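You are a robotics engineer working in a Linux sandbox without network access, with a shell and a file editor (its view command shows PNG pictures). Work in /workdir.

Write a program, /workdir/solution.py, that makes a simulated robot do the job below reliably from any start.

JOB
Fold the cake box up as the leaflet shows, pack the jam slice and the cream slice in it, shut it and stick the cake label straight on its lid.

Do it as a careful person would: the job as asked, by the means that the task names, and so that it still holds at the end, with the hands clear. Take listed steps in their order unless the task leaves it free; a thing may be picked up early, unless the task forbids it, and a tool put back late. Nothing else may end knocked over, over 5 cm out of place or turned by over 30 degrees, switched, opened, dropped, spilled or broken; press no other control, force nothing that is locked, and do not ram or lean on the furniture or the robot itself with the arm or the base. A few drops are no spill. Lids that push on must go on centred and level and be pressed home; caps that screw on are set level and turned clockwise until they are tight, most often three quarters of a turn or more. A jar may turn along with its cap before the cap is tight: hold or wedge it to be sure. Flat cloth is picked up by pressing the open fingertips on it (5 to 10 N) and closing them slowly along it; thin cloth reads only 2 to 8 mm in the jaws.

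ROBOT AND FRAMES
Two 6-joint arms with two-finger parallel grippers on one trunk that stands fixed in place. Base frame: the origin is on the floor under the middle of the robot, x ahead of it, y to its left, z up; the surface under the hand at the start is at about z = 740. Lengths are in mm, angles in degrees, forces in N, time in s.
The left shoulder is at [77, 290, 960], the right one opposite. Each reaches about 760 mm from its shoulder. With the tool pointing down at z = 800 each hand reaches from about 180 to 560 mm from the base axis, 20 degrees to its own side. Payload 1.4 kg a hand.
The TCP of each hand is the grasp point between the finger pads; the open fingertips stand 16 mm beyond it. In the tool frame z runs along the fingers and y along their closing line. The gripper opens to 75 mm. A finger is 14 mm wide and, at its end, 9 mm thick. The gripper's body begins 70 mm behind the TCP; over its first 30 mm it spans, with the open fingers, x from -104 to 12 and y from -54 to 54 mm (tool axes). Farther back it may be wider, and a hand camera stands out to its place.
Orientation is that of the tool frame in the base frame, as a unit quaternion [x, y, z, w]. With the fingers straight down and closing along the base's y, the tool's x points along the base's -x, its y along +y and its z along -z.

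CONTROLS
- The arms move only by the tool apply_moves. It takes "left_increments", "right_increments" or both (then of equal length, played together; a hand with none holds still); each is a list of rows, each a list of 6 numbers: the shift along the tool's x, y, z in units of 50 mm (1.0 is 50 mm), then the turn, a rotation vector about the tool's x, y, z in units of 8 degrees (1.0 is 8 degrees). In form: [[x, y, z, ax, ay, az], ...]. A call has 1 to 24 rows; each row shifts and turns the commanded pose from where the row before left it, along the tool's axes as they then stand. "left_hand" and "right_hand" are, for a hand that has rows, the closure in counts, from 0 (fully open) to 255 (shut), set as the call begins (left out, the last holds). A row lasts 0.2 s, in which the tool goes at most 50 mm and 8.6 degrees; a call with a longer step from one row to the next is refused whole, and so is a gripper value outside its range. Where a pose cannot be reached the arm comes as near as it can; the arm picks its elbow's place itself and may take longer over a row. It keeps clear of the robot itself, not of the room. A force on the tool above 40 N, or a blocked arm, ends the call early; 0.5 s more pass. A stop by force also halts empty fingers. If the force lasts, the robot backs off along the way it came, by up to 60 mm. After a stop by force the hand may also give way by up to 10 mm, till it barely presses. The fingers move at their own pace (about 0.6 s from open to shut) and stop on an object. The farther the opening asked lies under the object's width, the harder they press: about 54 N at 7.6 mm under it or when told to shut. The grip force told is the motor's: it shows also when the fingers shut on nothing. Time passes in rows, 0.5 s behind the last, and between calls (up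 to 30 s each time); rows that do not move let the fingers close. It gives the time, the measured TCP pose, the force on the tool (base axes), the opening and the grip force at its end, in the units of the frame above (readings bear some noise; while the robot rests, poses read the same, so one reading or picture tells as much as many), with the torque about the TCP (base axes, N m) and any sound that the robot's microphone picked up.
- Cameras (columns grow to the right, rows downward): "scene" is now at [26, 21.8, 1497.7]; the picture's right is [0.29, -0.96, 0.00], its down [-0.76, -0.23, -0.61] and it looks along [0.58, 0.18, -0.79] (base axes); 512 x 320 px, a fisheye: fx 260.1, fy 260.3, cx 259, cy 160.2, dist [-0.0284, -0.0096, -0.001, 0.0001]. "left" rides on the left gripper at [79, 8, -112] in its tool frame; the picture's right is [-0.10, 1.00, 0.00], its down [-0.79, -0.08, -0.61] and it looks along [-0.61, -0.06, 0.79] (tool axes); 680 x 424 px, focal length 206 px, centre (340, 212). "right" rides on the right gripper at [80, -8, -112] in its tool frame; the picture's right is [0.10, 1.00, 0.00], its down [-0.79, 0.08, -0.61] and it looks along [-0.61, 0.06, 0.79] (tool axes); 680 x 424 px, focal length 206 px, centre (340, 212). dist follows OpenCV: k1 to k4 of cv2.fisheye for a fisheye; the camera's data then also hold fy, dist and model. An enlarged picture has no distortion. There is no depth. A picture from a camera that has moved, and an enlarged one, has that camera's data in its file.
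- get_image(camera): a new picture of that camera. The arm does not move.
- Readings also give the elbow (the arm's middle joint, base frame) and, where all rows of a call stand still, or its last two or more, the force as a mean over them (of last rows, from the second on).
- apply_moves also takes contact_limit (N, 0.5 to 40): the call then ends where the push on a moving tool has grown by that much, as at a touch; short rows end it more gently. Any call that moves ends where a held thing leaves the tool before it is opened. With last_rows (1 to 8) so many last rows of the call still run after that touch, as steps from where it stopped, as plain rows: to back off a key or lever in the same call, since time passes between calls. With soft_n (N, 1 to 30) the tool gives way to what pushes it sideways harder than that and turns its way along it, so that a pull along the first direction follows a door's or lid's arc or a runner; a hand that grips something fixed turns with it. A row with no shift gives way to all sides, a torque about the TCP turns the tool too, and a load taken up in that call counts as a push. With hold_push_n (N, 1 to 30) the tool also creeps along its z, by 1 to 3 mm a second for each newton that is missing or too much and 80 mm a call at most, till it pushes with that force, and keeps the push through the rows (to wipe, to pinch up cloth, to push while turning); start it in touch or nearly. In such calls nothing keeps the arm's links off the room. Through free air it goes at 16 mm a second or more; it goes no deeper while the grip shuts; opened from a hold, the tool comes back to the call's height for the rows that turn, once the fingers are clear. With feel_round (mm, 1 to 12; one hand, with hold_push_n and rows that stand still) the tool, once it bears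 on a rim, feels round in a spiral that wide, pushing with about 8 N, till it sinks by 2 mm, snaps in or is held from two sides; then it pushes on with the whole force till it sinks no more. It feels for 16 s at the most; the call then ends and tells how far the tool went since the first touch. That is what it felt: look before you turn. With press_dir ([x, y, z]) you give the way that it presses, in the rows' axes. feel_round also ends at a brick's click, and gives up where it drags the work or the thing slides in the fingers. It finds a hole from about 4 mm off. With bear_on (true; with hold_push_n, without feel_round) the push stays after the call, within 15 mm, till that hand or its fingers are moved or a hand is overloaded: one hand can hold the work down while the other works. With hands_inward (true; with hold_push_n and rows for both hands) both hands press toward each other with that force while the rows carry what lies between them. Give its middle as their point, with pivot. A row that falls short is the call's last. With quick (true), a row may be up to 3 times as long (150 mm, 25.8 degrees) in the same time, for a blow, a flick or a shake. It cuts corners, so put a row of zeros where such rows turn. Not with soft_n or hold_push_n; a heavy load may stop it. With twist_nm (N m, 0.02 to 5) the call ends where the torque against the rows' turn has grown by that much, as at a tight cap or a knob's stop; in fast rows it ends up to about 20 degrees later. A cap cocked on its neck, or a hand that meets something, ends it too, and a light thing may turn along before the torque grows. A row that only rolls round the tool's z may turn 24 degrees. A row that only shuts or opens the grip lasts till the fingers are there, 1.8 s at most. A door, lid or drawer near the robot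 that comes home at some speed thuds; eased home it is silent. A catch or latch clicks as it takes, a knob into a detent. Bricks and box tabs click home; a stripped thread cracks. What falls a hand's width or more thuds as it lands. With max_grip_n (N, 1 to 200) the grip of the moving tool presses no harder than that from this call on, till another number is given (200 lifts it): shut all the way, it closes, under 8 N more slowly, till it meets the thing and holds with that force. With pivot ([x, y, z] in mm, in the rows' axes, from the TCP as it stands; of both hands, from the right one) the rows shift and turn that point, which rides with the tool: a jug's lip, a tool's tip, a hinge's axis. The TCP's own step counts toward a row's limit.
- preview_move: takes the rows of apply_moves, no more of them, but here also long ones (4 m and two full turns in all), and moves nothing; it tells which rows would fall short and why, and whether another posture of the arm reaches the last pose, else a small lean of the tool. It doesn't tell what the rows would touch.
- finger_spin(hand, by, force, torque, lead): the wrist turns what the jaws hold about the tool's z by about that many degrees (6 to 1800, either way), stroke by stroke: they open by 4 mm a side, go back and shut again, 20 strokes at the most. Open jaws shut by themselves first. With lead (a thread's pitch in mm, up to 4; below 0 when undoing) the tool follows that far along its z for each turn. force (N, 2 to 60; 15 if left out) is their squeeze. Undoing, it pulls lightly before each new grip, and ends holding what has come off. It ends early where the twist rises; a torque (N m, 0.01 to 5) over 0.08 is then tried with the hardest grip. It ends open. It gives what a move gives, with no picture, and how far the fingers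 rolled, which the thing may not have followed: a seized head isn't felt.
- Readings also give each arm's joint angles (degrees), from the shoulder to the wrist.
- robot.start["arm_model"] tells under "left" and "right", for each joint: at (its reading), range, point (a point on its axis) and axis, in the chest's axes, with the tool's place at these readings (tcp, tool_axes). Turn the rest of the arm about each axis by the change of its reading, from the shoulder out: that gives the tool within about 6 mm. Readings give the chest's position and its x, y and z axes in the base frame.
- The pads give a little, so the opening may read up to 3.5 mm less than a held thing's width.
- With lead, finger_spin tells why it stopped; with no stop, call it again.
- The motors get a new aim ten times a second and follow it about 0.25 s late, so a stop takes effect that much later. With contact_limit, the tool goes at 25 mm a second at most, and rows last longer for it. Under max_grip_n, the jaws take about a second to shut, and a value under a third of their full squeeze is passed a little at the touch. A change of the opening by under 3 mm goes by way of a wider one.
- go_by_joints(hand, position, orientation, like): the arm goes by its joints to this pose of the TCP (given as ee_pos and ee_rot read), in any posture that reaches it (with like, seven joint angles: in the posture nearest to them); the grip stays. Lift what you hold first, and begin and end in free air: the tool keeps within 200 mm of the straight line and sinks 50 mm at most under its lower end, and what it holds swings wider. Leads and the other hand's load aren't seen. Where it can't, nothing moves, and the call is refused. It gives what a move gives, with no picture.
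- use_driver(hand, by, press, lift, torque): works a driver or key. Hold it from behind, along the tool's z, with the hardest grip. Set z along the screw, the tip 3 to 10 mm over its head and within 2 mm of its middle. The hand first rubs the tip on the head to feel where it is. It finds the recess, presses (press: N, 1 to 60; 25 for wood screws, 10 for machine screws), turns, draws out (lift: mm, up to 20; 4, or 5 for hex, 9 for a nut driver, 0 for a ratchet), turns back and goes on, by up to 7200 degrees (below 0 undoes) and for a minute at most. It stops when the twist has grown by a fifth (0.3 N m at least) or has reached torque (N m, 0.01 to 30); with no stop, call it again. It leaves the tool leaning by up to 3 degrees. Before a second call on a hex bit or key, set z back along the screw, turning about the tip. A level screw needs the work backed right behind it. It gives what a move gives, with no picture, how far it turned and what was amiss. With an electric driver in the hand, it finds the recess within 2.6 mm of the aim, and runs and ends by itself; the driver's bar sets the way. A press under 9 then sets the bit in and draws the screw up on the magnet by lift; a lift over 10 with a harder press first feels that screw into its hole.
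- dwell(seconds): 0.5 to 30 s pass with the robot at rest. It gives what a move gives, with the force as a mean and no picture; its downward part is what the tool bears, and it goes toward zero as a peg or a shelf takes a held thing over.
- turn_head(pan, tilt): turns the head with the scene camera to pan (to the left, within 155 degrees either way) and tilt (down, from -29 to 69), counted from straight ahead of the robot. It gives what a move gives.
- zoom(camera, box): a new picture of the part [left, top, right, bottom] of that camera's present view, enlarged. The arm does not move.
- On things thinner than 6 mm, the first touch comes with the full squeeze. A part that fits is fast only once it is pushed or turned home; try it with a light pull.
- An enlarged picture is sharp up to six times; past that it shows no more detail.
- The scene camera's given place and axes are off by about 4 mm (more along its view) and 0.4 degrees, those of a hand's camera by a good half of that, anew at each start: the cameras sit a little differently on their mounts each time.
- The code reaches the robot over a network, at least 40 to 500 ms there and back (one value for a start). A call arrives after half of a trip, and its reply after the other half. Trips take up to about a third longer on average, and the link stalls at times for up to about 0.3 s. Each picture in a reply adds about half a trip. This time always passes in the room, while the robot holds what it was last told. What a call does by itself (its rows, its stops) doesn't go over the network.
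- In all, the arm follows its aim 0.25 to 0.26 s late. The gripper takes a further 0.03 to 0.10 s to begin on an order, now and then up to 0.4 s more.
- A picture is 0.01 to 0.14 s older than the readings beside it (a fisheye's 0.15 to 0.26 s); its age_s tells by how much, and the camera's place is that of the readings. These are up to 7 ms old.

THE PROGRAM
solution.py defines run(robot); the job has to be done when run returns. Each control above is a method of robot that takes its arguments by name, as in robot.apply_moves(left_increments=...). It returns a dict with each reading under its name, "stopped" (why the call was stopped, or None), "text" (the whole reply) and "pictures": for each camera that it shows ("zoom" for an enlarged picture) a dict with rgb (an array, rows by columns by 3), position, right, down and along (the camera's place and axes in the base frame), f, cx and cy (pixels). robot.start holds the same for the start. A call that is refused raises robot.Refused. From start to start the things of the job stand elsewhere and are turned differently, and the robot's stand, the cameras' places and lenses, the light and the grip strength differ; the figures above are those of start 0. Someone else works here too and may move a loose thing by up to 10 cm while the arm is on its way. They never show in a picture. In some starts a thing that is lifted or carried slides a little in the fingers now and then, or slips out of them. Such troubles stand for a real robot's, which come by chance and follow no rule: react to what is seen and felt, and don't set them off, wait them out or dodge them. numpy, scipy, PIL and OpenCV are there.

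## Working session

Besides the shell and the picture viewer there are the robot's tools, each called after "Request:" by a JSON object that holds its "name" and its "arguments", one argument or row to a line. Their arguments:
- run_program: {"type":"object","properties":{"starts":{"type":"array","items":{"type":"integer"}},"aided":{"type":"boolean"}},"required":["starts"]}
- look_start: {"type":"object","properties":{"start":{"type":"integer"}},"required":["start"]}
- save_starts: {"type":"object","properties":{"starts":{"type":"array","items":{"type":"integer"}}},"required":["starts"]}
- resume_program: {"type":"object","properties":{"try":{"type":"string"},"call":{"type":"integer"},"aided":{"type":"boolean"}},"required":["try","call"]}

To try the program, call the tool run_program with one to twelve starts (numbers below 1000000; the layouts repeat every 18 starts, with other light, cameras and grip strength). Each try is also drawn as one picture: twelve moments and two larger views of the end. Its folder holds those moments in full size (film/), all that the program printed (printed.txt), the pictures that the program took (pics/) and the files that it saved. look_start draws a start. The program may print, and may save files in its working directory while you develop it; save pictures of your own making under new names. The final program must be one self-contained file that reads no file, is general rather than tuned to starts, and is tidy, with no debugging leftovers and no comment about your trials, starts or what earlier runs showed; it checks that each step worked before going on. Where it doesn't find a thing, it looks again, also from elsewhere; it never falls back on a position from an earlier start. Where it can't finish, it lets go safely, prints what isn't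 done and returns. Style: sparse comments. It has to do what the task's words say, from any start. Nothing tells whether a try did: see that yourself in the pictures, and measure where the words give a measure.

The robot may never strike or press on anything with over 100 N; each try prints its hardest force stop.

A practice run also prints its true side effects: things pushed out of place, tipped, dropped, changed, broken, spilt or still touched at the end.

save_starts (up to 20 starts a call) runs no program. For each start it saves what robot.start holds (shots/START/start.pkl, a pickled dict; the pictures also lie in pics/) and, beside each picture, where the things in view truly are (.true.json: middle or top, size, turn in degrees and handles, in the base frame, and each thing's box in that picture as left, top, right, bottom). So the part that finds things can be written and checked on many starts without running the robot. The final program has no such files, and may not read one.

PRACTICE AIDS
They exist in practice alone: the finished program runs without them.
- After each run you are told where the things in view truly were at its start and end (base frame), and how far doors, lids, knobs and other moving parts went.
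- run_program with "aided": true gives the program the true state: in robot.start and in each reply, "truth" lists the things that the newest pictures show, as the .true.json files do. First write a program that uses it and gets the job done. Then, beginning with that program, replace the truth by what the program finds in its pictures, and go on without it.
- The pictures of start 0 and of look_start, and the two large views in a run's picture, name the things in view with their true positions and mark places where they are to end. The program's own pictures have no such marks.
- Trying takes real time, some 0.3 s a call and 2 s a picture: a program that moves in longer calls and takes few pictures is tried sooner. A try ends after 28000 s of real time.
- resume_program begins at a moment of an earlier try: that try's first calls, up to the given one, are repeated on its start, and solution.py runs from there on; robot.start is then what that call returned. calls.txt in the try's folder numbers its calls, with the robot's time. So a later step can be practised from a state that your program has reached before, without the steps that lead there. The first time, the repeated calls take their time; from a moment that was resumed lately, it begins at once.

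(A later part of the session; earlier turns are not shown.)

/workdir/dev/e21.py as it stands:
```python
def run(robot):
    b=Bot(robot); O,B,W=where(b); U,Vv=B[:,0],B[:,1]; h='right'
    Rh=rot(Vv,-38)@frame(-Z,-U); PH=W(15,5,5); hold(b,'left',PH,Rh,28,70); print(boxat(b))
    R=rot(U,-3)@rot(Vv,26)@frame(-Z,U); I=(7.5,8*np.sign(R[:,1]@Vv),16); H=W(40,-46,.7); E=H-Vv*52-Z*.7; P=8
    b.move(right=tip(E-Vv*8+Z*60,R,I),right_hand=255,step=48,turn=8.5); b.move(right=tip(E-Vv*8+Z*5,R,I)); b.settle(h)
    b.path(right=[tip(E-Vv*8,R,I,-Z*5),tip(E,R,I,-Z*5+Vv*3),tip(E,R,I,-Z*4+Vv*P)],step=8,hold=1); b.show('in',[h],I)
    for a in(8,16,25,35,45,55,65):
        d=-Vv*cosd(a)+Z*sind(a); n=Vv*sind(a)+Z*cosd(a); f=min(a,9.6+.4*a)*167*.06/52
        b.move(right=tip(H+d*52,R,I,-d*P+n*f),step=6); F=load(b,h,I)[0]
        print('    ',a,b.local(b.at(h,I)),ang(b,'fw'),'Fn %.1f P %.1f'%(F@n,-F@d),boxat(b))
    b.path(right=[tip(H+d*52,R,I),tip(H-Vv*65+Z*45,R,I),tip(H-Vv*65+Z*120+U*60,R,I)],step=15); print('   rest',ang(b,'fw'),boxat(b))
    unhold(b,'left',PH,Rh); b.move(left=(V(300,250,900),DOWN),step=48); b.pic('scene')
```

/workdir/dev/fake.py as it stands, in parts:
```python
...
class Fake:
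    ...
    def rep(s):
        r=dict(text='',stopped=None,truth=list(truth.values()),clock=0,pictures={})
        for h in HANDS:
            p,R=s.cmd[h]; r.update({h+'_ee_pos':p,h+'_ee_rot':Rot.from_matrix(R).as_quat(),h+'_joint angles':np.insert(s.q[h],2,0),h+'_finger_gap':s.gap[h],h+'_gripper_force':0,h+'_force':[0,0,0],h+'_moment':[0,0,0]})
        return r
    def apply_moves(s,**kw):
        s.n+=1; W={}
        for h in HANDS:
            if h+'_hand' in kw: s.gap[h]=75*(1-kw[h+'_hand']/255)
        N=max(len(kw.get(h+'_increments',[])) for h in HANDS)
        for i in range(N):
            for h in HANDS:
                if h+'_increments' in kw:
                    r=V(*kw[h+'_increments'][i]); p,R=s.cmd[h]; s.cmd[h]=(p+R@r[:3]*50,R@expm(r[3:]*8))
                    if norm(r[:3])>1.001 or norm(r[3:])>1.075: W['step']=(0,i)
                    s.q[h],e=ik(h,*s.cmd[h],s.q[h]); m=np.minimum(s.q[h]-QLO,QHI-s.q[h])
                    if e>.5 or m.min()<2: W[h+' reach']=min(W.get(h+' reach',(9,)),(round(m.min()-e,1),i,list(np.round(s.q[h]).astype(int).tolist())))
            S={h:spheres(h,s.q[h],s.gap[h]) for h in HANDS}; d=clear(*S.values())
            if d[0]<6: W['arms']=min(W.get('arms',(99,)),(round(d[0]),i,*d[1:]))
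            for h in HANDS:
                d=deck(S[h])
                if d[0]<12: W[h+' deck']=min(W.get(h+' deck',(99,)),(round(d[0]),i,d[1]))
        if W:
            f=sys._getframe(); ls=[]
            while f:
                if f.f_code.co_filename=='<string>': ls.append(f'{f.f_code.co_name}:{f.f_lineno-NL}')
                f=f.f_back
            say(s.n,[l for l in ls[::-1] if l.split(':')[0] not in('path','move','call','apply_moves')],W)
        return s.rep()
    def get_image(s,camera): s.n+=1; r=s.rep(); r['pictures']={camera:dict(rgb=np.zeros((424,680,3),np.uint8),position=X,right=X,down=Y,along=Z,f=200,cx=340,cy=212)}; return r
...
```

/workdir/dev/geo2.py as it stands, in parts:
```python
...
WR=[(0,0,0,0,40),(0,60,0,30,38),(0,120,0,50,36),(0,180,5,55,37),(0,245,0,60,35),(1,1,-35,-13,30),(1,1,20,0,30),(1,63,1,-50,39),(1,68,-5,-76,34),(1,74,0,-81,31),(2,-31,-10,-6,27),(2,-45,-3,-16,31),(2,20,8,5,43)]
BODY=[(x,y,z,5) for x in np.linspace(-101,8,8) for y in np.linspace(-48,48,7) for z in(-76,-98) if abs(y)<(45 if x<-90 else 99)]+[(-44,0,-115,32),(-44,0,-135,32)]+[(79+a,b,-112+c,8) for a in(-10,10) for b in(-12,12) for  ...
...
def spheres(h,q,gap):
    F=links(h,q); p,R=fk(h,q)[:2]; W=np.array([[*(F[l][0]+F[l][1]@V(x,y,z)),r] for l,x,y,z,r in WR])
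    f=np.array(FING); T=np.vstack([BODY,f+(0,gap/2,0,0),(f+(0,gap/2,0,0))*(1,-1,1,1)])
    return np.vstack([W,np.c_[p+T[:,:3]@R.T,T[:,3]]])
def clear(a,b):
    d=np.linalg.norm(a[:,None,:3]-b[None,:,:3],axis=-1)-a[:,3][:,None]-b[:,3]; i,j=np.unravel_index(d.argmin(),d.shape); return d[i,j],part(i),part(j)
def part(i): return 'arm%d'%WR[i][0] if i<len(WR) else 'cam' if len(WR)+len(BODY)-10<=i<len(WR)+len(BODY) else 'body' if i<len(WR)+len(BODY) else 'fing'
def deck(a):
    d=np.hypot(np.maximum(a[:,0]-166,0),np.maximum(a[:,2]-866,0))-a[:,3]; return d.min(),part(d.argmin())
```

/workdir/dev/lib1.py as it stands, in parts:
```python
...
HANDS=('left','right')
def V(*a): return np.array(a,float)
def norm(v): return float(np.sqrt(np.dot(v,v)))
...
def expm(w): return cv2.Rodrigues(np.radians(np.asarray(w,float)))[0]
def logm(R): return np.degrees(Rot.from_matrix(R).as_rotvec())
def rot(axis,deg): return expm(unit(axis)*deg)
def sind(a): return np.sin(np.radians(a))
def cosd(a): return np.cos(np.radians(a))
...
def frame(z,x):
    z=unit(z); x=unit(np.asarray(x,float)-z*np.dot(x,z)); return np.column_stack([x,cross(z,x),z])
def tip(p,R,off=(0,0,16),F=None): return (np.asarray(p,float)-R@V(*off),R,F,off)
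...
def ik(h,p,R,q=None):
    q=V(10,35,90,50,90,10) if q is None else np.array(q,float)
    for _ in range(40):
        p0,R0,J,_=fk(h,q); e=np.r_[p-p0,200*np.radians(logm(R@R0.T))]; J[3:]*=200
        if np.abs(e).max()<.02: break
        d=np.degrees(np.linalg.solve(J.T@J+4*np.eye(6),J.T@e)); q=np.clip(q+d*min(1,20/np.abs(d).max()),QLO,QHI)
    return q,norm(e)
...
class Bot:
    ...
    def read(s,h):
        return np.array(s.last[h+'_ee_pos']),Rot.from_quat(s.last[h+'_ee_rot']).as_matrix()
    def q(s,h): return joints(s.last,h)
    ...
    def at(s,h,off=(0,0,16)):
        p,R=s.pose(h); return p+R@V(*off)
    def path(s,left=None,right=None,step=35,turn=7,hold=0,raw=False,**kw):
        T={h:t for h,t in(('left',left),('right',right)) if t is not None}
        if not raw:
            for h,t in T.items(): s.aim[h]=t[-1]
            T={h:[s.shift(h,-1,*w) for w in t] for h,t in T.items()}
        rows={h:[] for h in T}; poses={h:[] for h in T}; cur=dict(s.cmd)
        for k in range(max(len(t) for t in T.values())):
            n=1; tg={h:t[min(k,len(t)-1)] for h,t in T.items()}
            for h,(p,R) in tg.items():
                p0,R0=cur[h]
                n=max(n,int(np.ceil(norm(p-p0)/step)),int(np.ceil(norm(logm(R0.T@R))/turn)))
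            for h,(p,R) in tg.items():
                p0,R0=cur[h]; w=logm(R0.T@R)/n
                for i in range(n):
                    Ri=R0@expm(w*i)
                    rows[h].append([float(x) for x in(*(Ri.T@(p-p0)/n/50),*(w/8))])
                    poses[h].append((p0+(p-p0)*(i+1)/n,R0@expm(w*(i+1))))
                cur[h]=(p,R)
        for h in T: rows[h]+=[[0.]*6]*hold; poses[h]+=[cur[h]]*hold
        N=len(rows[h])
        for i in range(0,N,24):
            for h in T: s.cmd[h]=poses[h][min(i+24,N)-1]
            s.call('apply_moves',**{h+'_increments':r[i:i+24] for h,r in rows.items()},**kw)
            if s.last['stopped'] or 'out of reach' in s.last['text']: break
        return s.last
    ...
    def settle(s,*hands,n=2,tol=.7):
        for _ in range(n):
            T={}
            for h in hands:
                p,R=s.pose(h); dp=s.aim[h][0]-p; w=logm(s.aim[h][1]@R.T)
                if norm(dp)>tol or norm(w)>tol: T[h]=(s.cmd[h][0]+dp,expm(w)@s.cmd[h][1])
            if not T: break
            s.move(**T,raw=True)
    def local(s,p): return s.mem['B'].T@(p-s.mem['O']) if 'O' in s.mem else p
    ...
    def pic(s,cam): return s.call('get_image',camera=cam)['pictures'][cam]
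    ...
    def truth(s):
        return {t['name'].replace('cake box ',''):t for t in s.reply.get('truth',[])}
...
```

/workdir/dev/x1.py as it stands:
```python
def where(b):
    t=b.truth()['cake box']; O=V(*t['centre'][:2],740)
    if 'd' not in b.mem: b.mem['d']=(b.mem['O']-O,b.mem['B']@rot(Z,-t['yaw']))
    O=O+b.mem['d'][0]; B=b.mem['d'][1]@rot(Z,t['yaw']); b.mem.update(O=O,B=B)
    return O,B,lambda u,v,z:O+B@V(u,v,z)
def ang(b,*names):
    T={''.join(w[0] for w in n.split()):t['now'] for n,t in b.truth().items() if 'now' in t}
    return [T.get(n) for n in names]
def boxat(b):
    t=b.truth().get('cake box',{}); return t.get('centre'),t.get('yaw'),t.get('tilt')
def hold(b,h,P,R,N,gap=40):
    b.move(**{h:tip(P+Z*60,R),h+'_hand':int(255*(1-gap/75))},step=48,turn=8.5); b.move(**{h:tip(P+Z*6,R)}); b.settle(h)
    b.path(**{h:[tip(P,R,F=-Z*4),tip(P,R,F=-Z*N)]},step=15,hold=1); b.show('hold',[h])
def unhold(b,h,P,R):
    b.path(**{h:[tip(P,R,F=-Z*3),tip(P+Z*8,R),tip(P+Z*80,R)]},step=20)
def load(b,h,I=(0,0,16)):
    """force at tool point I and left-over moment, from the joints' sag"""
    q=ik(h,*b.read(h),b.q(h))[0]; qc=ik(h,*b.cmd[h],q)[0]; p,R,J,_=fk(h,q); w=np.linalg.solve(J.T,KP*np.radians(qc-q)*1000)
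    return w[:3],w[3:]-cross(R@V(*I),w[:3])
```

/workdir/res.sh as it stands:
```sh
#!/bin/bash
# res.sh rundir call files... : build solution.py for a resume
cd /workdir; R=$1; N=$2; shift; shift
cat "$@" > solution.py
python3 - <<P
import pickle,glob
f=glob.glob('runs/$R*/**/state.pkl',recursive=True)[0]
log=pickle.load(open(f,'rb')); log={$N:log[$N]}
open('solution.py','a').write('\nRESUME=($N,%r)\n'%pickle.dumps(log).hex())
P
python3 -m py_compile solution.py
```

```bash
cd /workdir; python3 - <<'E'
s=open('dev/e21.py').read()
s=s.replace("for a in(8,16,25,35,45,55,65):","for a in(8,16,25,35,45,55,65,75,85):")
open('dev/e21.py','w').write(s)
E
./res.sh 035 26 dev/lib1.py dev/x1.py dev/e21.py; python3 dev/fake.py 035 26
```

```text
dry run done
```

Request:
{"name": "resume_program", "arguments": {
  "try": "035_start3",
  "call": 26,
  "aided": true
}}

```text
start 3: the program crashed; ended at 67 s after 19 calls; force stops 1, the hardest at 40 N; side effects: bx box is still touched; bx box back is still touched; picture: runs/036_start3/film.png
truly, at the start (base frame, mm): cake box middle [407.0, -41.0, 741.0], turned -89.0 degrees; jam slice middle [354.0, 199.0, 753.0], turned -63.0 degrees; cake box inside top [411.0, -41.0, 742.0], turned -89.0 degrees; cream slice middle [621.0, 228.0, 753.0], turned -139.0 degrees; cake label middle [468.0, -371.0, 815.0], turned -108.0 degrees; cake box right front ear middle [339.0, -145.0, 741.0], turned to -0.0 degrees (shut 90.0, open 0.0); cake box left front ear middle [335.0, 61.0, 741.0], turned to -0.0 degrees (shut 90.0, open 0.0); cake box right outer wall middle [409.0, -153.0, 741.0], turned to -0.0 degrees (shut 90.0, open 0.0); cake box right wall top middle [409.0, -181.0, 741.0], turned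 to -0.0 degrees (shut 90.0, open 0.0); cake box front wall middle [335.0, -42.0, 741.0], turned to 0.0 degrees (shut 90.0, open 0.0); cake box right inner wall middle [410.0, -209.0, 741.0], turned to -0.0 degrees (shut 90.0, open 0.0); cake box left outer wall middle [405.0, 71.0, 741.0], turned to -0.0 degrees (shut 90.0, open 0.0); cake box left wall top middle [405.0, 99.0, 741.0], turned to -0.0 degrees (shut 90.0, open 0.0); cake box left inner wall middle [404.0, 127.0, 741.0], turned to -0.0 degrees (shut 90.0, open 0.0); cake box right back ear middle [479.0, -143.0, 741.0], turned to 0.0 degrees (shut 90.0, open 0.0); cake box left back ear middle [475.0, 63.0, 741.0], turned to 0.0 degrees (shut 90.0, open 0.0)
truly, at the end (base frame, mm): cake box middle [424.0, -35.0, 741.0], turned -88.0 degrees; jam slice middle [354.0, 199.0, 753.0], turned -63.0 degrees; cake box inside top [428.0, -34.0, 742.0], turned -88.0 degrees; cream slice middle [621.0, 228.0, 753.0], turned -139.0 degrees; cake label middle [468.0, -371.0, 815.0], turned -108.0 degrees; cake box back wall middle [496.0, -32.0, 741.0], turned to 0.0 degrees (shut 90.0, open 0.0); cake box right front ear middle [357.0, -140.0, 741.0], turned to 0.0 degrees (shut 90.0, open 0.0); cake box front wall middle [352.0, -37.0, 741.0], turned to 1.1 degrees (shut 90.0, open 0.0); cake box right outer wall middle [428.0, -146.0, 741.0], turned to 0.1 degrees (shut 90.0, open 0.0); cake box right back ear middle [498.0, -135.0, 741.0], turned to 0.4 degrees (shut 90.0, open 0.0); cake box left outer wall middle [420.0, 77.0, 741.0], turned to 0.4 degrees (shut 90.0, open 0.0); cake box left back ear middle [490.0, 71.0, 741.0], turned to 1.2 degrees (shut 90.0, open 0.0); cake box lid middle [567.0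, -29.0, 741.0], turned to 0.0 degrees (shut 90.0, open 0.0); cake box right wall top middle [429.0, -175.0, 741.0], turned to -0.0 degrees (shut 90.0, open 0.0); cake box left front ear middle [350.0, 66.0, 741.0], turned to 0.0 degrees (shut 90.0, open 0.0); cake box left wall top middle [419.0, 106.0, 741.0], turned to -0.0 degrees (shut 90.0, open 0.0)
truly, parts that move: cake box right front ear turns from 90 (shut) to 0 (open) degrees: -0 at the start, -0 to -0 on the way, 0 at the end; cake box left front ear turns from 90 (shut) to 0 (open) degrees: -0 at the start, -0 to -0 on the way, 0 at the end; cake box right outer wall turns from 90 (shut) to 0 (open) degrees: -0 at the start, -0 to 0.1 on the way, 0.1 at the end; cake box right wall top turns from 90 (shut) to 0 (open) degrees: -0 at the start, -0 to -0 on the way, -0 at the end; cake box front wall turns from 90 (shut) to 0 (open) degrees: 0 at the start, 0 to 1.1 on the way, 1.1 at the end; cake box right inner wall turns from 90 (shut) to 0 (open) degrees: -0 at the start, -0 to -0 on the way, -0 at the end; cake box left outer wall turns from 90 (shut) to 0 (open) degrees: -0 at the start, -0 to 0.7 on the way, 0.4 at the end; cake box left wall top turns from 90 (shut) to 0 (open) degrees: -0 at the start, -0 to -0 on the way, -0 at the end
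[31] hold l [ 4.9 -4.5 -5.9] lean [-35.5   1.7] err [97.4 79.8 89. ] [ 14.5 -22.3  -1.7] F [ 0.1 -0.  26.4] q [ 39  48  95  12  62 -44] gap 70.1 0.1
([407.0, -41.0, 741.0], -89.0, 0)
[36] in r [  44.4 -100.8   -0.7] lean [24.9  3. ] err [ 11.6 -60.9 -12. ] [-12.9  -2.3   1.1] F [  2.  -11.9   6.4] q [ 35  27 129  13  67 -48] gap 0.0 37.5
     8 [ 46.9 -94.9   1. ] [0.2] Fn 6.8 P 9.0 ([407.0, -41.0, 741.0], -89.0, 0)
     16 [ 48.  -93.7   5.3] [1.1] Fn 10.4 P 7.6 ([408.0, -41.0, 741.0], -89.0, 0)
     25 [ 46.9 -88.4  14.6] [1.1] Fn 11.2 P 10.1 ([408.0, -41.0, 741.0], -89.0, 0)
     35 [ 48.6 -89.6  18. ] [1.1] Fn 13.5 P 6.6 ([408.0, -41.0, 741.0], -89.0, 0)
     45 [ 49.2 -85.5  22.8] [1.1] Fn 14.9 P 4.8 ([412.0, -39.0, 741.0], -89.0, 0)
     55 [ 51.3 -85.6  26.1] [1.1] Fn 19.6 P 6.2 ([412.0, -39.0, 741.0], -89.0, 0)
     65 [ 50.9 -80.5  30.6] [1.1] Fn 19.5 P 4.6 ([418.0, -36.0, 741.0], -89.0, 0)
     75 [ 52.5 -81.   32.9] [1.1] Fn 19.5 P 3.7 ([419.0, -35.0, 741.0], -89.0, 0)
  [45] ['stopped in row 2 (left hand): the force on the tool passed its limit at 40 N (the readings are from after the stop) (hand on the other arm); the commanded pose is now the measured one']
Traceback (most recent call last):
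  File "solution.py", line 164, in run
    b.move(right=tip(H+d*52,R,I,-d*P+n*f),step=6); F=load(b,h,I)[0]
    ~~~~~~^^^^^^^^^^^^^^^^^^^^^^^^^^^^^^^^^^^^^^^
  File "solution.py", line 109, in move
    return s.path(None if left is None else [left],None if right is None else [right],**kw)
           ~~~~~~^^^^^^^^^^^^^^^^^^^^^^^^^^^^^^^^^^^^^^^^^^^^^^^^^^^^^^^^^^^^^^^^^^^^^^^^^^
  File "solution.py", line 105, in path
    s.call('apply_moves',**{h+'_increments':r[i:i+24] for h,r in rows.items()},**kw)
    ~~~~~~^^^^^^^^^^^^^^^^^^^^^^^^^^^^^^^^^^^^^^^^^^^^^^^^^^^^^^^^^^^^^^^^^^^^^^^^^^
  File "solution.py", line 68, in call
    if s.strict and name=='apply_moves' and (r['stopped'] or 'out of reach' in r['text']): raise RuntimeError('cut short')
                                                                                           ^^^^^^^^^^^^^^^^^^^^^^^^^^^^^^^
RuntimeError: cut short
```

```bash
cd /workdir
python3 - <<'E'
s=open('dev/lib1.py').read()
s=s.replace("            for h,t in T.items(): s.aim[h]=t[-1]\n","            if hasattr(type(s.r),'physical'): s.r.physical(s.aim,T,kw)\n            for h,t in T.items(): s.aim[h]=t[-1]\n")
open('dev/lib1.py','w').write(s)
s=open('dev/fake.py').read()
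s=s.replace("""        if W:
            f=sys""","""        s.warn(W); return s.rep()
    def physical(s,aim,T,kw):
        W={}; cur={h:aim[h][:2] for h in HANDS}; q=dict(s.q); gap={h:75*(1-kw[h+'_hand']/255) if h+'_hand' in kw else s.gap[h] for h in HANDS}
        for k in range(max(len(t) for t in T.values())):
            nx={h:T[h][min(k,len(T[h])-1)][:2] if h in T else cur[h] for h in HANDS}
            n=int(max(norm(nx[h][0]-cur[h][0])/25+norm(logm(nx[h][1]@cur[h][1].T))/12 for h in HANDS))+1
            for f in np.arange(1,n+1)/n:
                S={}
                for h in HANDS:
                    q[h],e=ik(h,cur[h][0]*(1-f)+nx[h][0]*f,expm(logm(nx[h][1]@cur[h][1].T)*f)@cur[h][1],q[h]); S[h]=a=spheres(h,q[h],gap[h])
                    if e>.5: W['P '+h+' reach']=(round(e),k)
                    m=len(WR)+len(BODY); z=a[:m,2]-a[:m,3]-742
                    if z.min()<4: W['P '+h+' table']=min(W.get('P '+h+' table',(99,)),(round(z.min()),k,part(z.argmin())))
                    d=deck(a)
                    if d[0]<4: W['P '+h+' deck']=min(W.get('P '+h+' deck',(99,)),(round(d[0]),k,d[1]))
                    l=truth['cake label']; Bf=rot(Z,l['yaw']); c=np.abs((a[:,:3]-V(*l['centre'][:2],777)-Bf@V(0,49,0))@Bf)-(60,59,38); d=np.linalg.norm(np.maximum(c,0),axis=1)-a[:,3]
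                    if d.min()<6: W['P '+h+' feeder']=min(W.get('P '+h+' feeder',(99,)),(round(d.min()),k,part(d.argmin())))
                d=clear(*S.values())
                if d[0]<6: W['P arms']=min(W.get('P arms',(99,)),(round(d[0]),k,*d[1:]))
            cur=nx
        s.warn(W)
    def warn(s,W):
        if W:
            f=sys""").replace("'apply_moves')],W)\n        return s.rep()","'apply_moves','warn','physical')],W)")
open('dev/fake.py','w').write(s)
E
cat >> dev/x1.py <<'E'
SIDE={'right':1,'left':-1}; KC=.1
def moment(a,n): return KC*n*min(a,9.6+.4*a)
def both(b,f,pts,**kw): return b.path(**{h:[f(h,*p) for p in pts] for h in HANDS},**kw)
def flapfn(b,v,uh,n):
    O,B,W=where(b); U,Vv=B[:,0],B[:,1]
    def f(h,a,r,dz=0,lean=-3,P=0,N=0,m=1):
        s=SIDE[h]; R=rot(Vv,s*lean)@frame(-Z,-Vv); d=s*U*cosd(a)+Z*sind(a); nn=-s*U*sind(a)+Z*cosd(a)
        return tip(W(s*uh,v,0)+d*r+Z*dz,R,(0,8*s,16),-d*P-Z*N+nn*m*moment(a,n)/r)
    return f
E
cat > dev/e23.py <<'E'
def run(robot):
    b=Bot(robot); O,B,W=where(b); f=flapfn(b,-67,83.3,48); L=42
    def st(t):
        print(t,ang(b,'rfe','lfe','fw'),boxat(b),*[(b.local(b.at(h,(0,8*SIDE[h],16))),B.T@load(b,h,(0,8*SIDE[h],16))[0]) for h in('right','left')])
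    both(b,f,[(0,L+8,60)],step=48,turn=8.5,left_hand=255,right_hand=255); both(b,f,[(0,L+8,5)]); b.settle(*HANDS)
    both(b,f,[(0,L+8,0,-3,0,5),(0,L,0,-3,3,5),(0,L,0,-3,6,4)],step=8,hold=1); st('in')
    for a in(6,12,20,30,45):
        both(b,f,[(a,L,0,-3,5)],step=5); st(a)
    both(b,f,[(40,L+3,0,0,0,0,0),(20,L+6,0,0,0,0,0)],step=8); st('rel')
    both(b,f,[(20,L+5,-9,0,0,0,0),(25,L,-9,0,2)],step=8); st('seat')
    for a,r,dz,lean in((45,L,-9,3),(65,L,-9,8),(85,33,0,14),(105,33,0,20),(125,33,1,25),(145,33,2,28),(165,33,2,30)):
        both(b,f,[(a,r,dz,lean,2 if a<80 else 0)],step=8); st(a)
    both(b,f,[(140,36,2,28,0,0,0),(100,40,2,20,0,0,0),(60,45,0,15,0,0,0),(60,45,80,0,0,0,0)],step=15); st('rest'); b.pic('right')
E
./res.sh 035 26 dev/lib1.py dev/x1.py dev/e23.py; python3 dev/fake.py 035 26
```

```text
dry run done
```

Request:
{"name": "resume_program", "arguments": {
  "try": "035_start3",
  "call": 26,
  "aided": true
}}

```text
start 3: the program ran to its end; ended at 69 s after 21 calls; force stops 0; side effects: none; picture: runs/037_start3/film.png
truly, at the start (base frame, mm): cake box middle [407.0, -41.0, 741.0], turned -89.0 degrees; jam slice middle [354.0, 199.0, 753.0], turned -63.0 degrees; cake box inside top [411.0, -41.0, 742.0], turned -89.0 degrees; cream slice middle [621.0, 228.0, 753.0], turned -139.0 degrees; cake label middle [468.0, -371.0, 815.0], turned -108.0 degrees; cake box right front ear middle [339.0, -145.0, 741.0], turned to -0.0 degrees (shut 90.0, open 0.0); cake box left front ear middle [335.0, 61.0, 741.0], turned to -0.0 degrees (shut 90.0, open 0.0); cake box right outer wall middle [409.0, -153.0, 741.0], turned to -0.0 degrees (shut 90.0, open 0.0); cake box right wall top middle [409.0, -181.0, 741.0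], turned to -0.0 degrees (shut 90.0, open 0.0); cake box front wall middle [335.0, -42.0, 741.0], turned to 0.0 degrees (shut 90.0, open 0.0); cake box right inner wall middle [410.0, -209.0, 741.0], turned to -0.0 degrees (shut 90.0, open 0.0); cake box left outer wall middle [405.0, 71.0, 741.0], turned to -0.0 degrees (shut 90.0, open 0.0); cake box left wall top middle [405.0, 99.0, 741.0], turned to -0.0 degrees (shut 90.0, open 0.0); cake box left inner wall middle [404.0, 127.0, 741.0], turned to -0.0 degrees (shut 90.0, open 0.0); cake box right back ear middle [479.0, -143.0, 741.0], turned to 0.0 degrees (shut 90.0, open 0.0); cake box left back ear middle [475.0, 63.0, 741.0], turned to 0.0 degrees (shut 90.0, open 0.0)
truly, at the end (base frame, mm): cake box middle [410.0, -33.0, 741.0], turned -94.0 degrees; jam slice middle [354.0, 199.0, 753.0], turned -63.0 degrees; cake box inside top [414.0, -33.0, 742.0], turned -94.0 degrees; cream slice middle [621.0, 228.0, 753.0], turned -139.0 degrees; cake label middle [468.0, -371.0, 815.0], turned -108.0 degrees; cake box left front ear middle [346.0, 66.0, 757.0], turned to 54.7 degrees (shut 90.0, open 0.0); cake box right front ear middle [335.0, -111.0, 761.0], turned to 91.5 degrees (shut 90.0, open 0.0); cake box right wall top middle [401.0, -173.0, 741.0], turned to -0.0 degrees (shut 90.0, open 0.0); cake box right outer wall middle [403.0, -145.0, 741.0], turned to 0.0 degrees (shut 90.0, open 0.0); cake box right inner wall middle [399.0, -201.0, 741.0], turned to -0.0 degrees (shut 90.0, open 0.0); cake box left outer wall middle [417.0, 79.0, 741.0], turned to 0.0 degrees (shut 90.0, open 0.0); cake box left wall top middle [419.0, 107.0, 741.0], turned to -0.0 degrees (shut 90.0, open 0.0);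 cake box front wall middle [339.0, -29.0, 741.0], turned to 0.0 degrees (shut 90.0, open 0.0); cake box left inner wall middle [421.0, 135.0, 741.0], turned to -0.0 degrees (shut 90.0, open 0.0); cake box right back ear middle [474.0, -140.0, 741.0], turned to 0.1 degrees (shut 90.0, open 0.0); cake box left back ear middle [487.0, 65.0, 741.0], turned to 0.1 degrees (shut 90.0, open 0.0)
truly, parts that move: cake box right front ear turns from 90 (shut) to 0 (open) degrees: -0 at the start, -0.1 to 172 on the way, 91.5 at the end; cake box left front ear turns from 90 (shut) to 0 (open) degrees: -0 at the start, -0.1 to 114.3 on the way, 54.7 at the end; cake box right outer wall turns from 90 (shut) to 0 (open) degrees: -0 at the start, -0 to 0.1 on the way, 0 at the end; cake box right wall top turns from 90 (shut) to 0 (open) degrees: -0 at the start, -0 to -0 on the way, -0 at the end; cake box front wall turns from 90 (shut) to 0 (open) degrees: 0 at the start, -0.1 to 0.1 on the way, 0 at the end; cake box right inner wall turns from 90 (shut) to 0 (open) degrees: -0 at the start, -0 to -0 on the way, -0 at the end; cake box left outer wall turns from 90 (shut) to 0 (open) degrees: -0 at the start, -0 to 0.1 on the way, 0 at the end; cake box left wall top turns from 90 (shut) to 0 (open) degrees: -0 at the start, -0 to -0 on the way, -0 at the end
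, -1.5,  2.6])) (array([-123.1,  -65.2,    2.3]), array([7. , 2.6, 1.3]))
12 [9.6, 6.2, -0.1] ([407.0, -42.0, 741.0], -90.0, 0) (array([120.6, -66.9,   7.1]), array([-4.8,  0.9,  1.5])) (array([-122.5,  -64.9,    5.6]), array([7.5, 3.1, 2. ]))
20 [18.8, 13.2, 0.1] ([407.0, -42.0, 741.0], -89.0, 0) (array([119.1, -67.3,  13.8]), array([-5.1,  1. ,  0.7])) (array([-121.1,  -65.5,   10.8]), array([6.7, 1.6, 2.2]))
30 [28.0, 23.7, 0.0] ([407.0, -42.0, 741.0], -89.0, 0) (array([116.8, -67.3,  19.6]), array([-6.6,  3.1,  0.6])) (array([-118.7,  -65.8,   17.9]), array([ 5.4, -1. ,  1.4]))
45 [45.5, 44.3, 0.0] ([407.0, -42.0, 741.0], -89.0, 0) (array([109.3, -67. ,  29.7]), array([-4.7, -1.2, -1.1])) (array([-110.6,  -65.8,   30.3]), array([ 6.6,  1.8, -1.4]))
rel [19.3, 18.8, 0.0] ([406.0, -42.0, 741.0], -89.0, 0) (array([130.9, -64.7,  16.3]), array([-0.5,  1.7, -0.2])) (array([-129.9,  -65.2,   17.3]), array([-2.6, -1.9, -0.8]))
seat [21.7, 21.4, 0.0] ([407.0, -43.0, 741.0], -89.0, 0) (array([120.6, -67. ,  10.6]), array([-4.3,  1.7, -0. ])) (array([-118.5,  -64.7,   12.3]), array([ 7.5,  5.4, -0.6]))
45 [39.6, 36.0, 0.0] ([407.0, -43.0, 741.0], -89.0, 0) (array([113.8, -66.3,  21.8]), array([-4. , -0.4,  0.1])) (array([-113. ,  -64.6,   21.9]), array([ 3.5, -1.1,  0.2]))
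65 [96.2, 83.2, 0.0] ([410.0, -45.0, 741.0], -90.0, 0) (array([ 82.8, -63.6,  31.4]), array([ 0.2, -2.3,  1.3])) (array([-82.8, -59.4,  32.4]), array([ 1.1, -2.4,  1.5]))
85 [116.8, 114.3, 0.0] ([411.0, -42.0, 741.0], -90.0, 0) (array([ 57.5, -61.6,  40.9]), array([ 1. , -3.1,  1.9])) (array([-55.3, -56.4,  45.9]), array([ 2.3, -0.2,  1.2]))
105 [118.6, 61.6, 0.0] ([413.0, -36.0, 741.0], -92.0, 0) (array([ 45.7, -61.4,  42.4]), array([ 0.5,  1.4, -0.9])) (array([-41.6, -58.5,  45.9]), array([-1.1, -1.5, -0.5]))
125 [133.5, 61.4, 0.0] ([412.0, -36.0, 741.0], -92.0, 0) (array([ 41.8, -63.4,  33.8]), array([ 0.8,  2.5, -2.5])) (array([-41.9, -63.3,  33.4]), array([ 0.2,  1.8, -1.6]))
145 [154.4, 61.4, 0.0] ([412.0, -36.0, 741.0], -92.0, 0) (array([ 47.1, -67. ,  15. ]), array([ 0.6, -1.9, -1.5])) (array([-50.9, -70.8,  11. ]), array([ 3.5,  7.5, -1.4]))
165 [172.0, 61.4, 0.0] ([412.0, -36.0, 741.0], -92.0, 0) (array([ 47.9, -67. ,   7.9]), array([ 1.7, -1.3, -9.1])) (array([-52.1, -70.8,   7.4]), array([  2.2,   6.5, -11.7]))
rest [91.5, 54.7, 0.0] ([410.0, -33.0, 741.0], -94.0, 0) (array([106.3, -68.9, 115.1]), array([-2.7,  4.7,  3.3])) (array([-108.4,  -69. ,  117.6]), array([8.5, 9. , 3.5]))
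```

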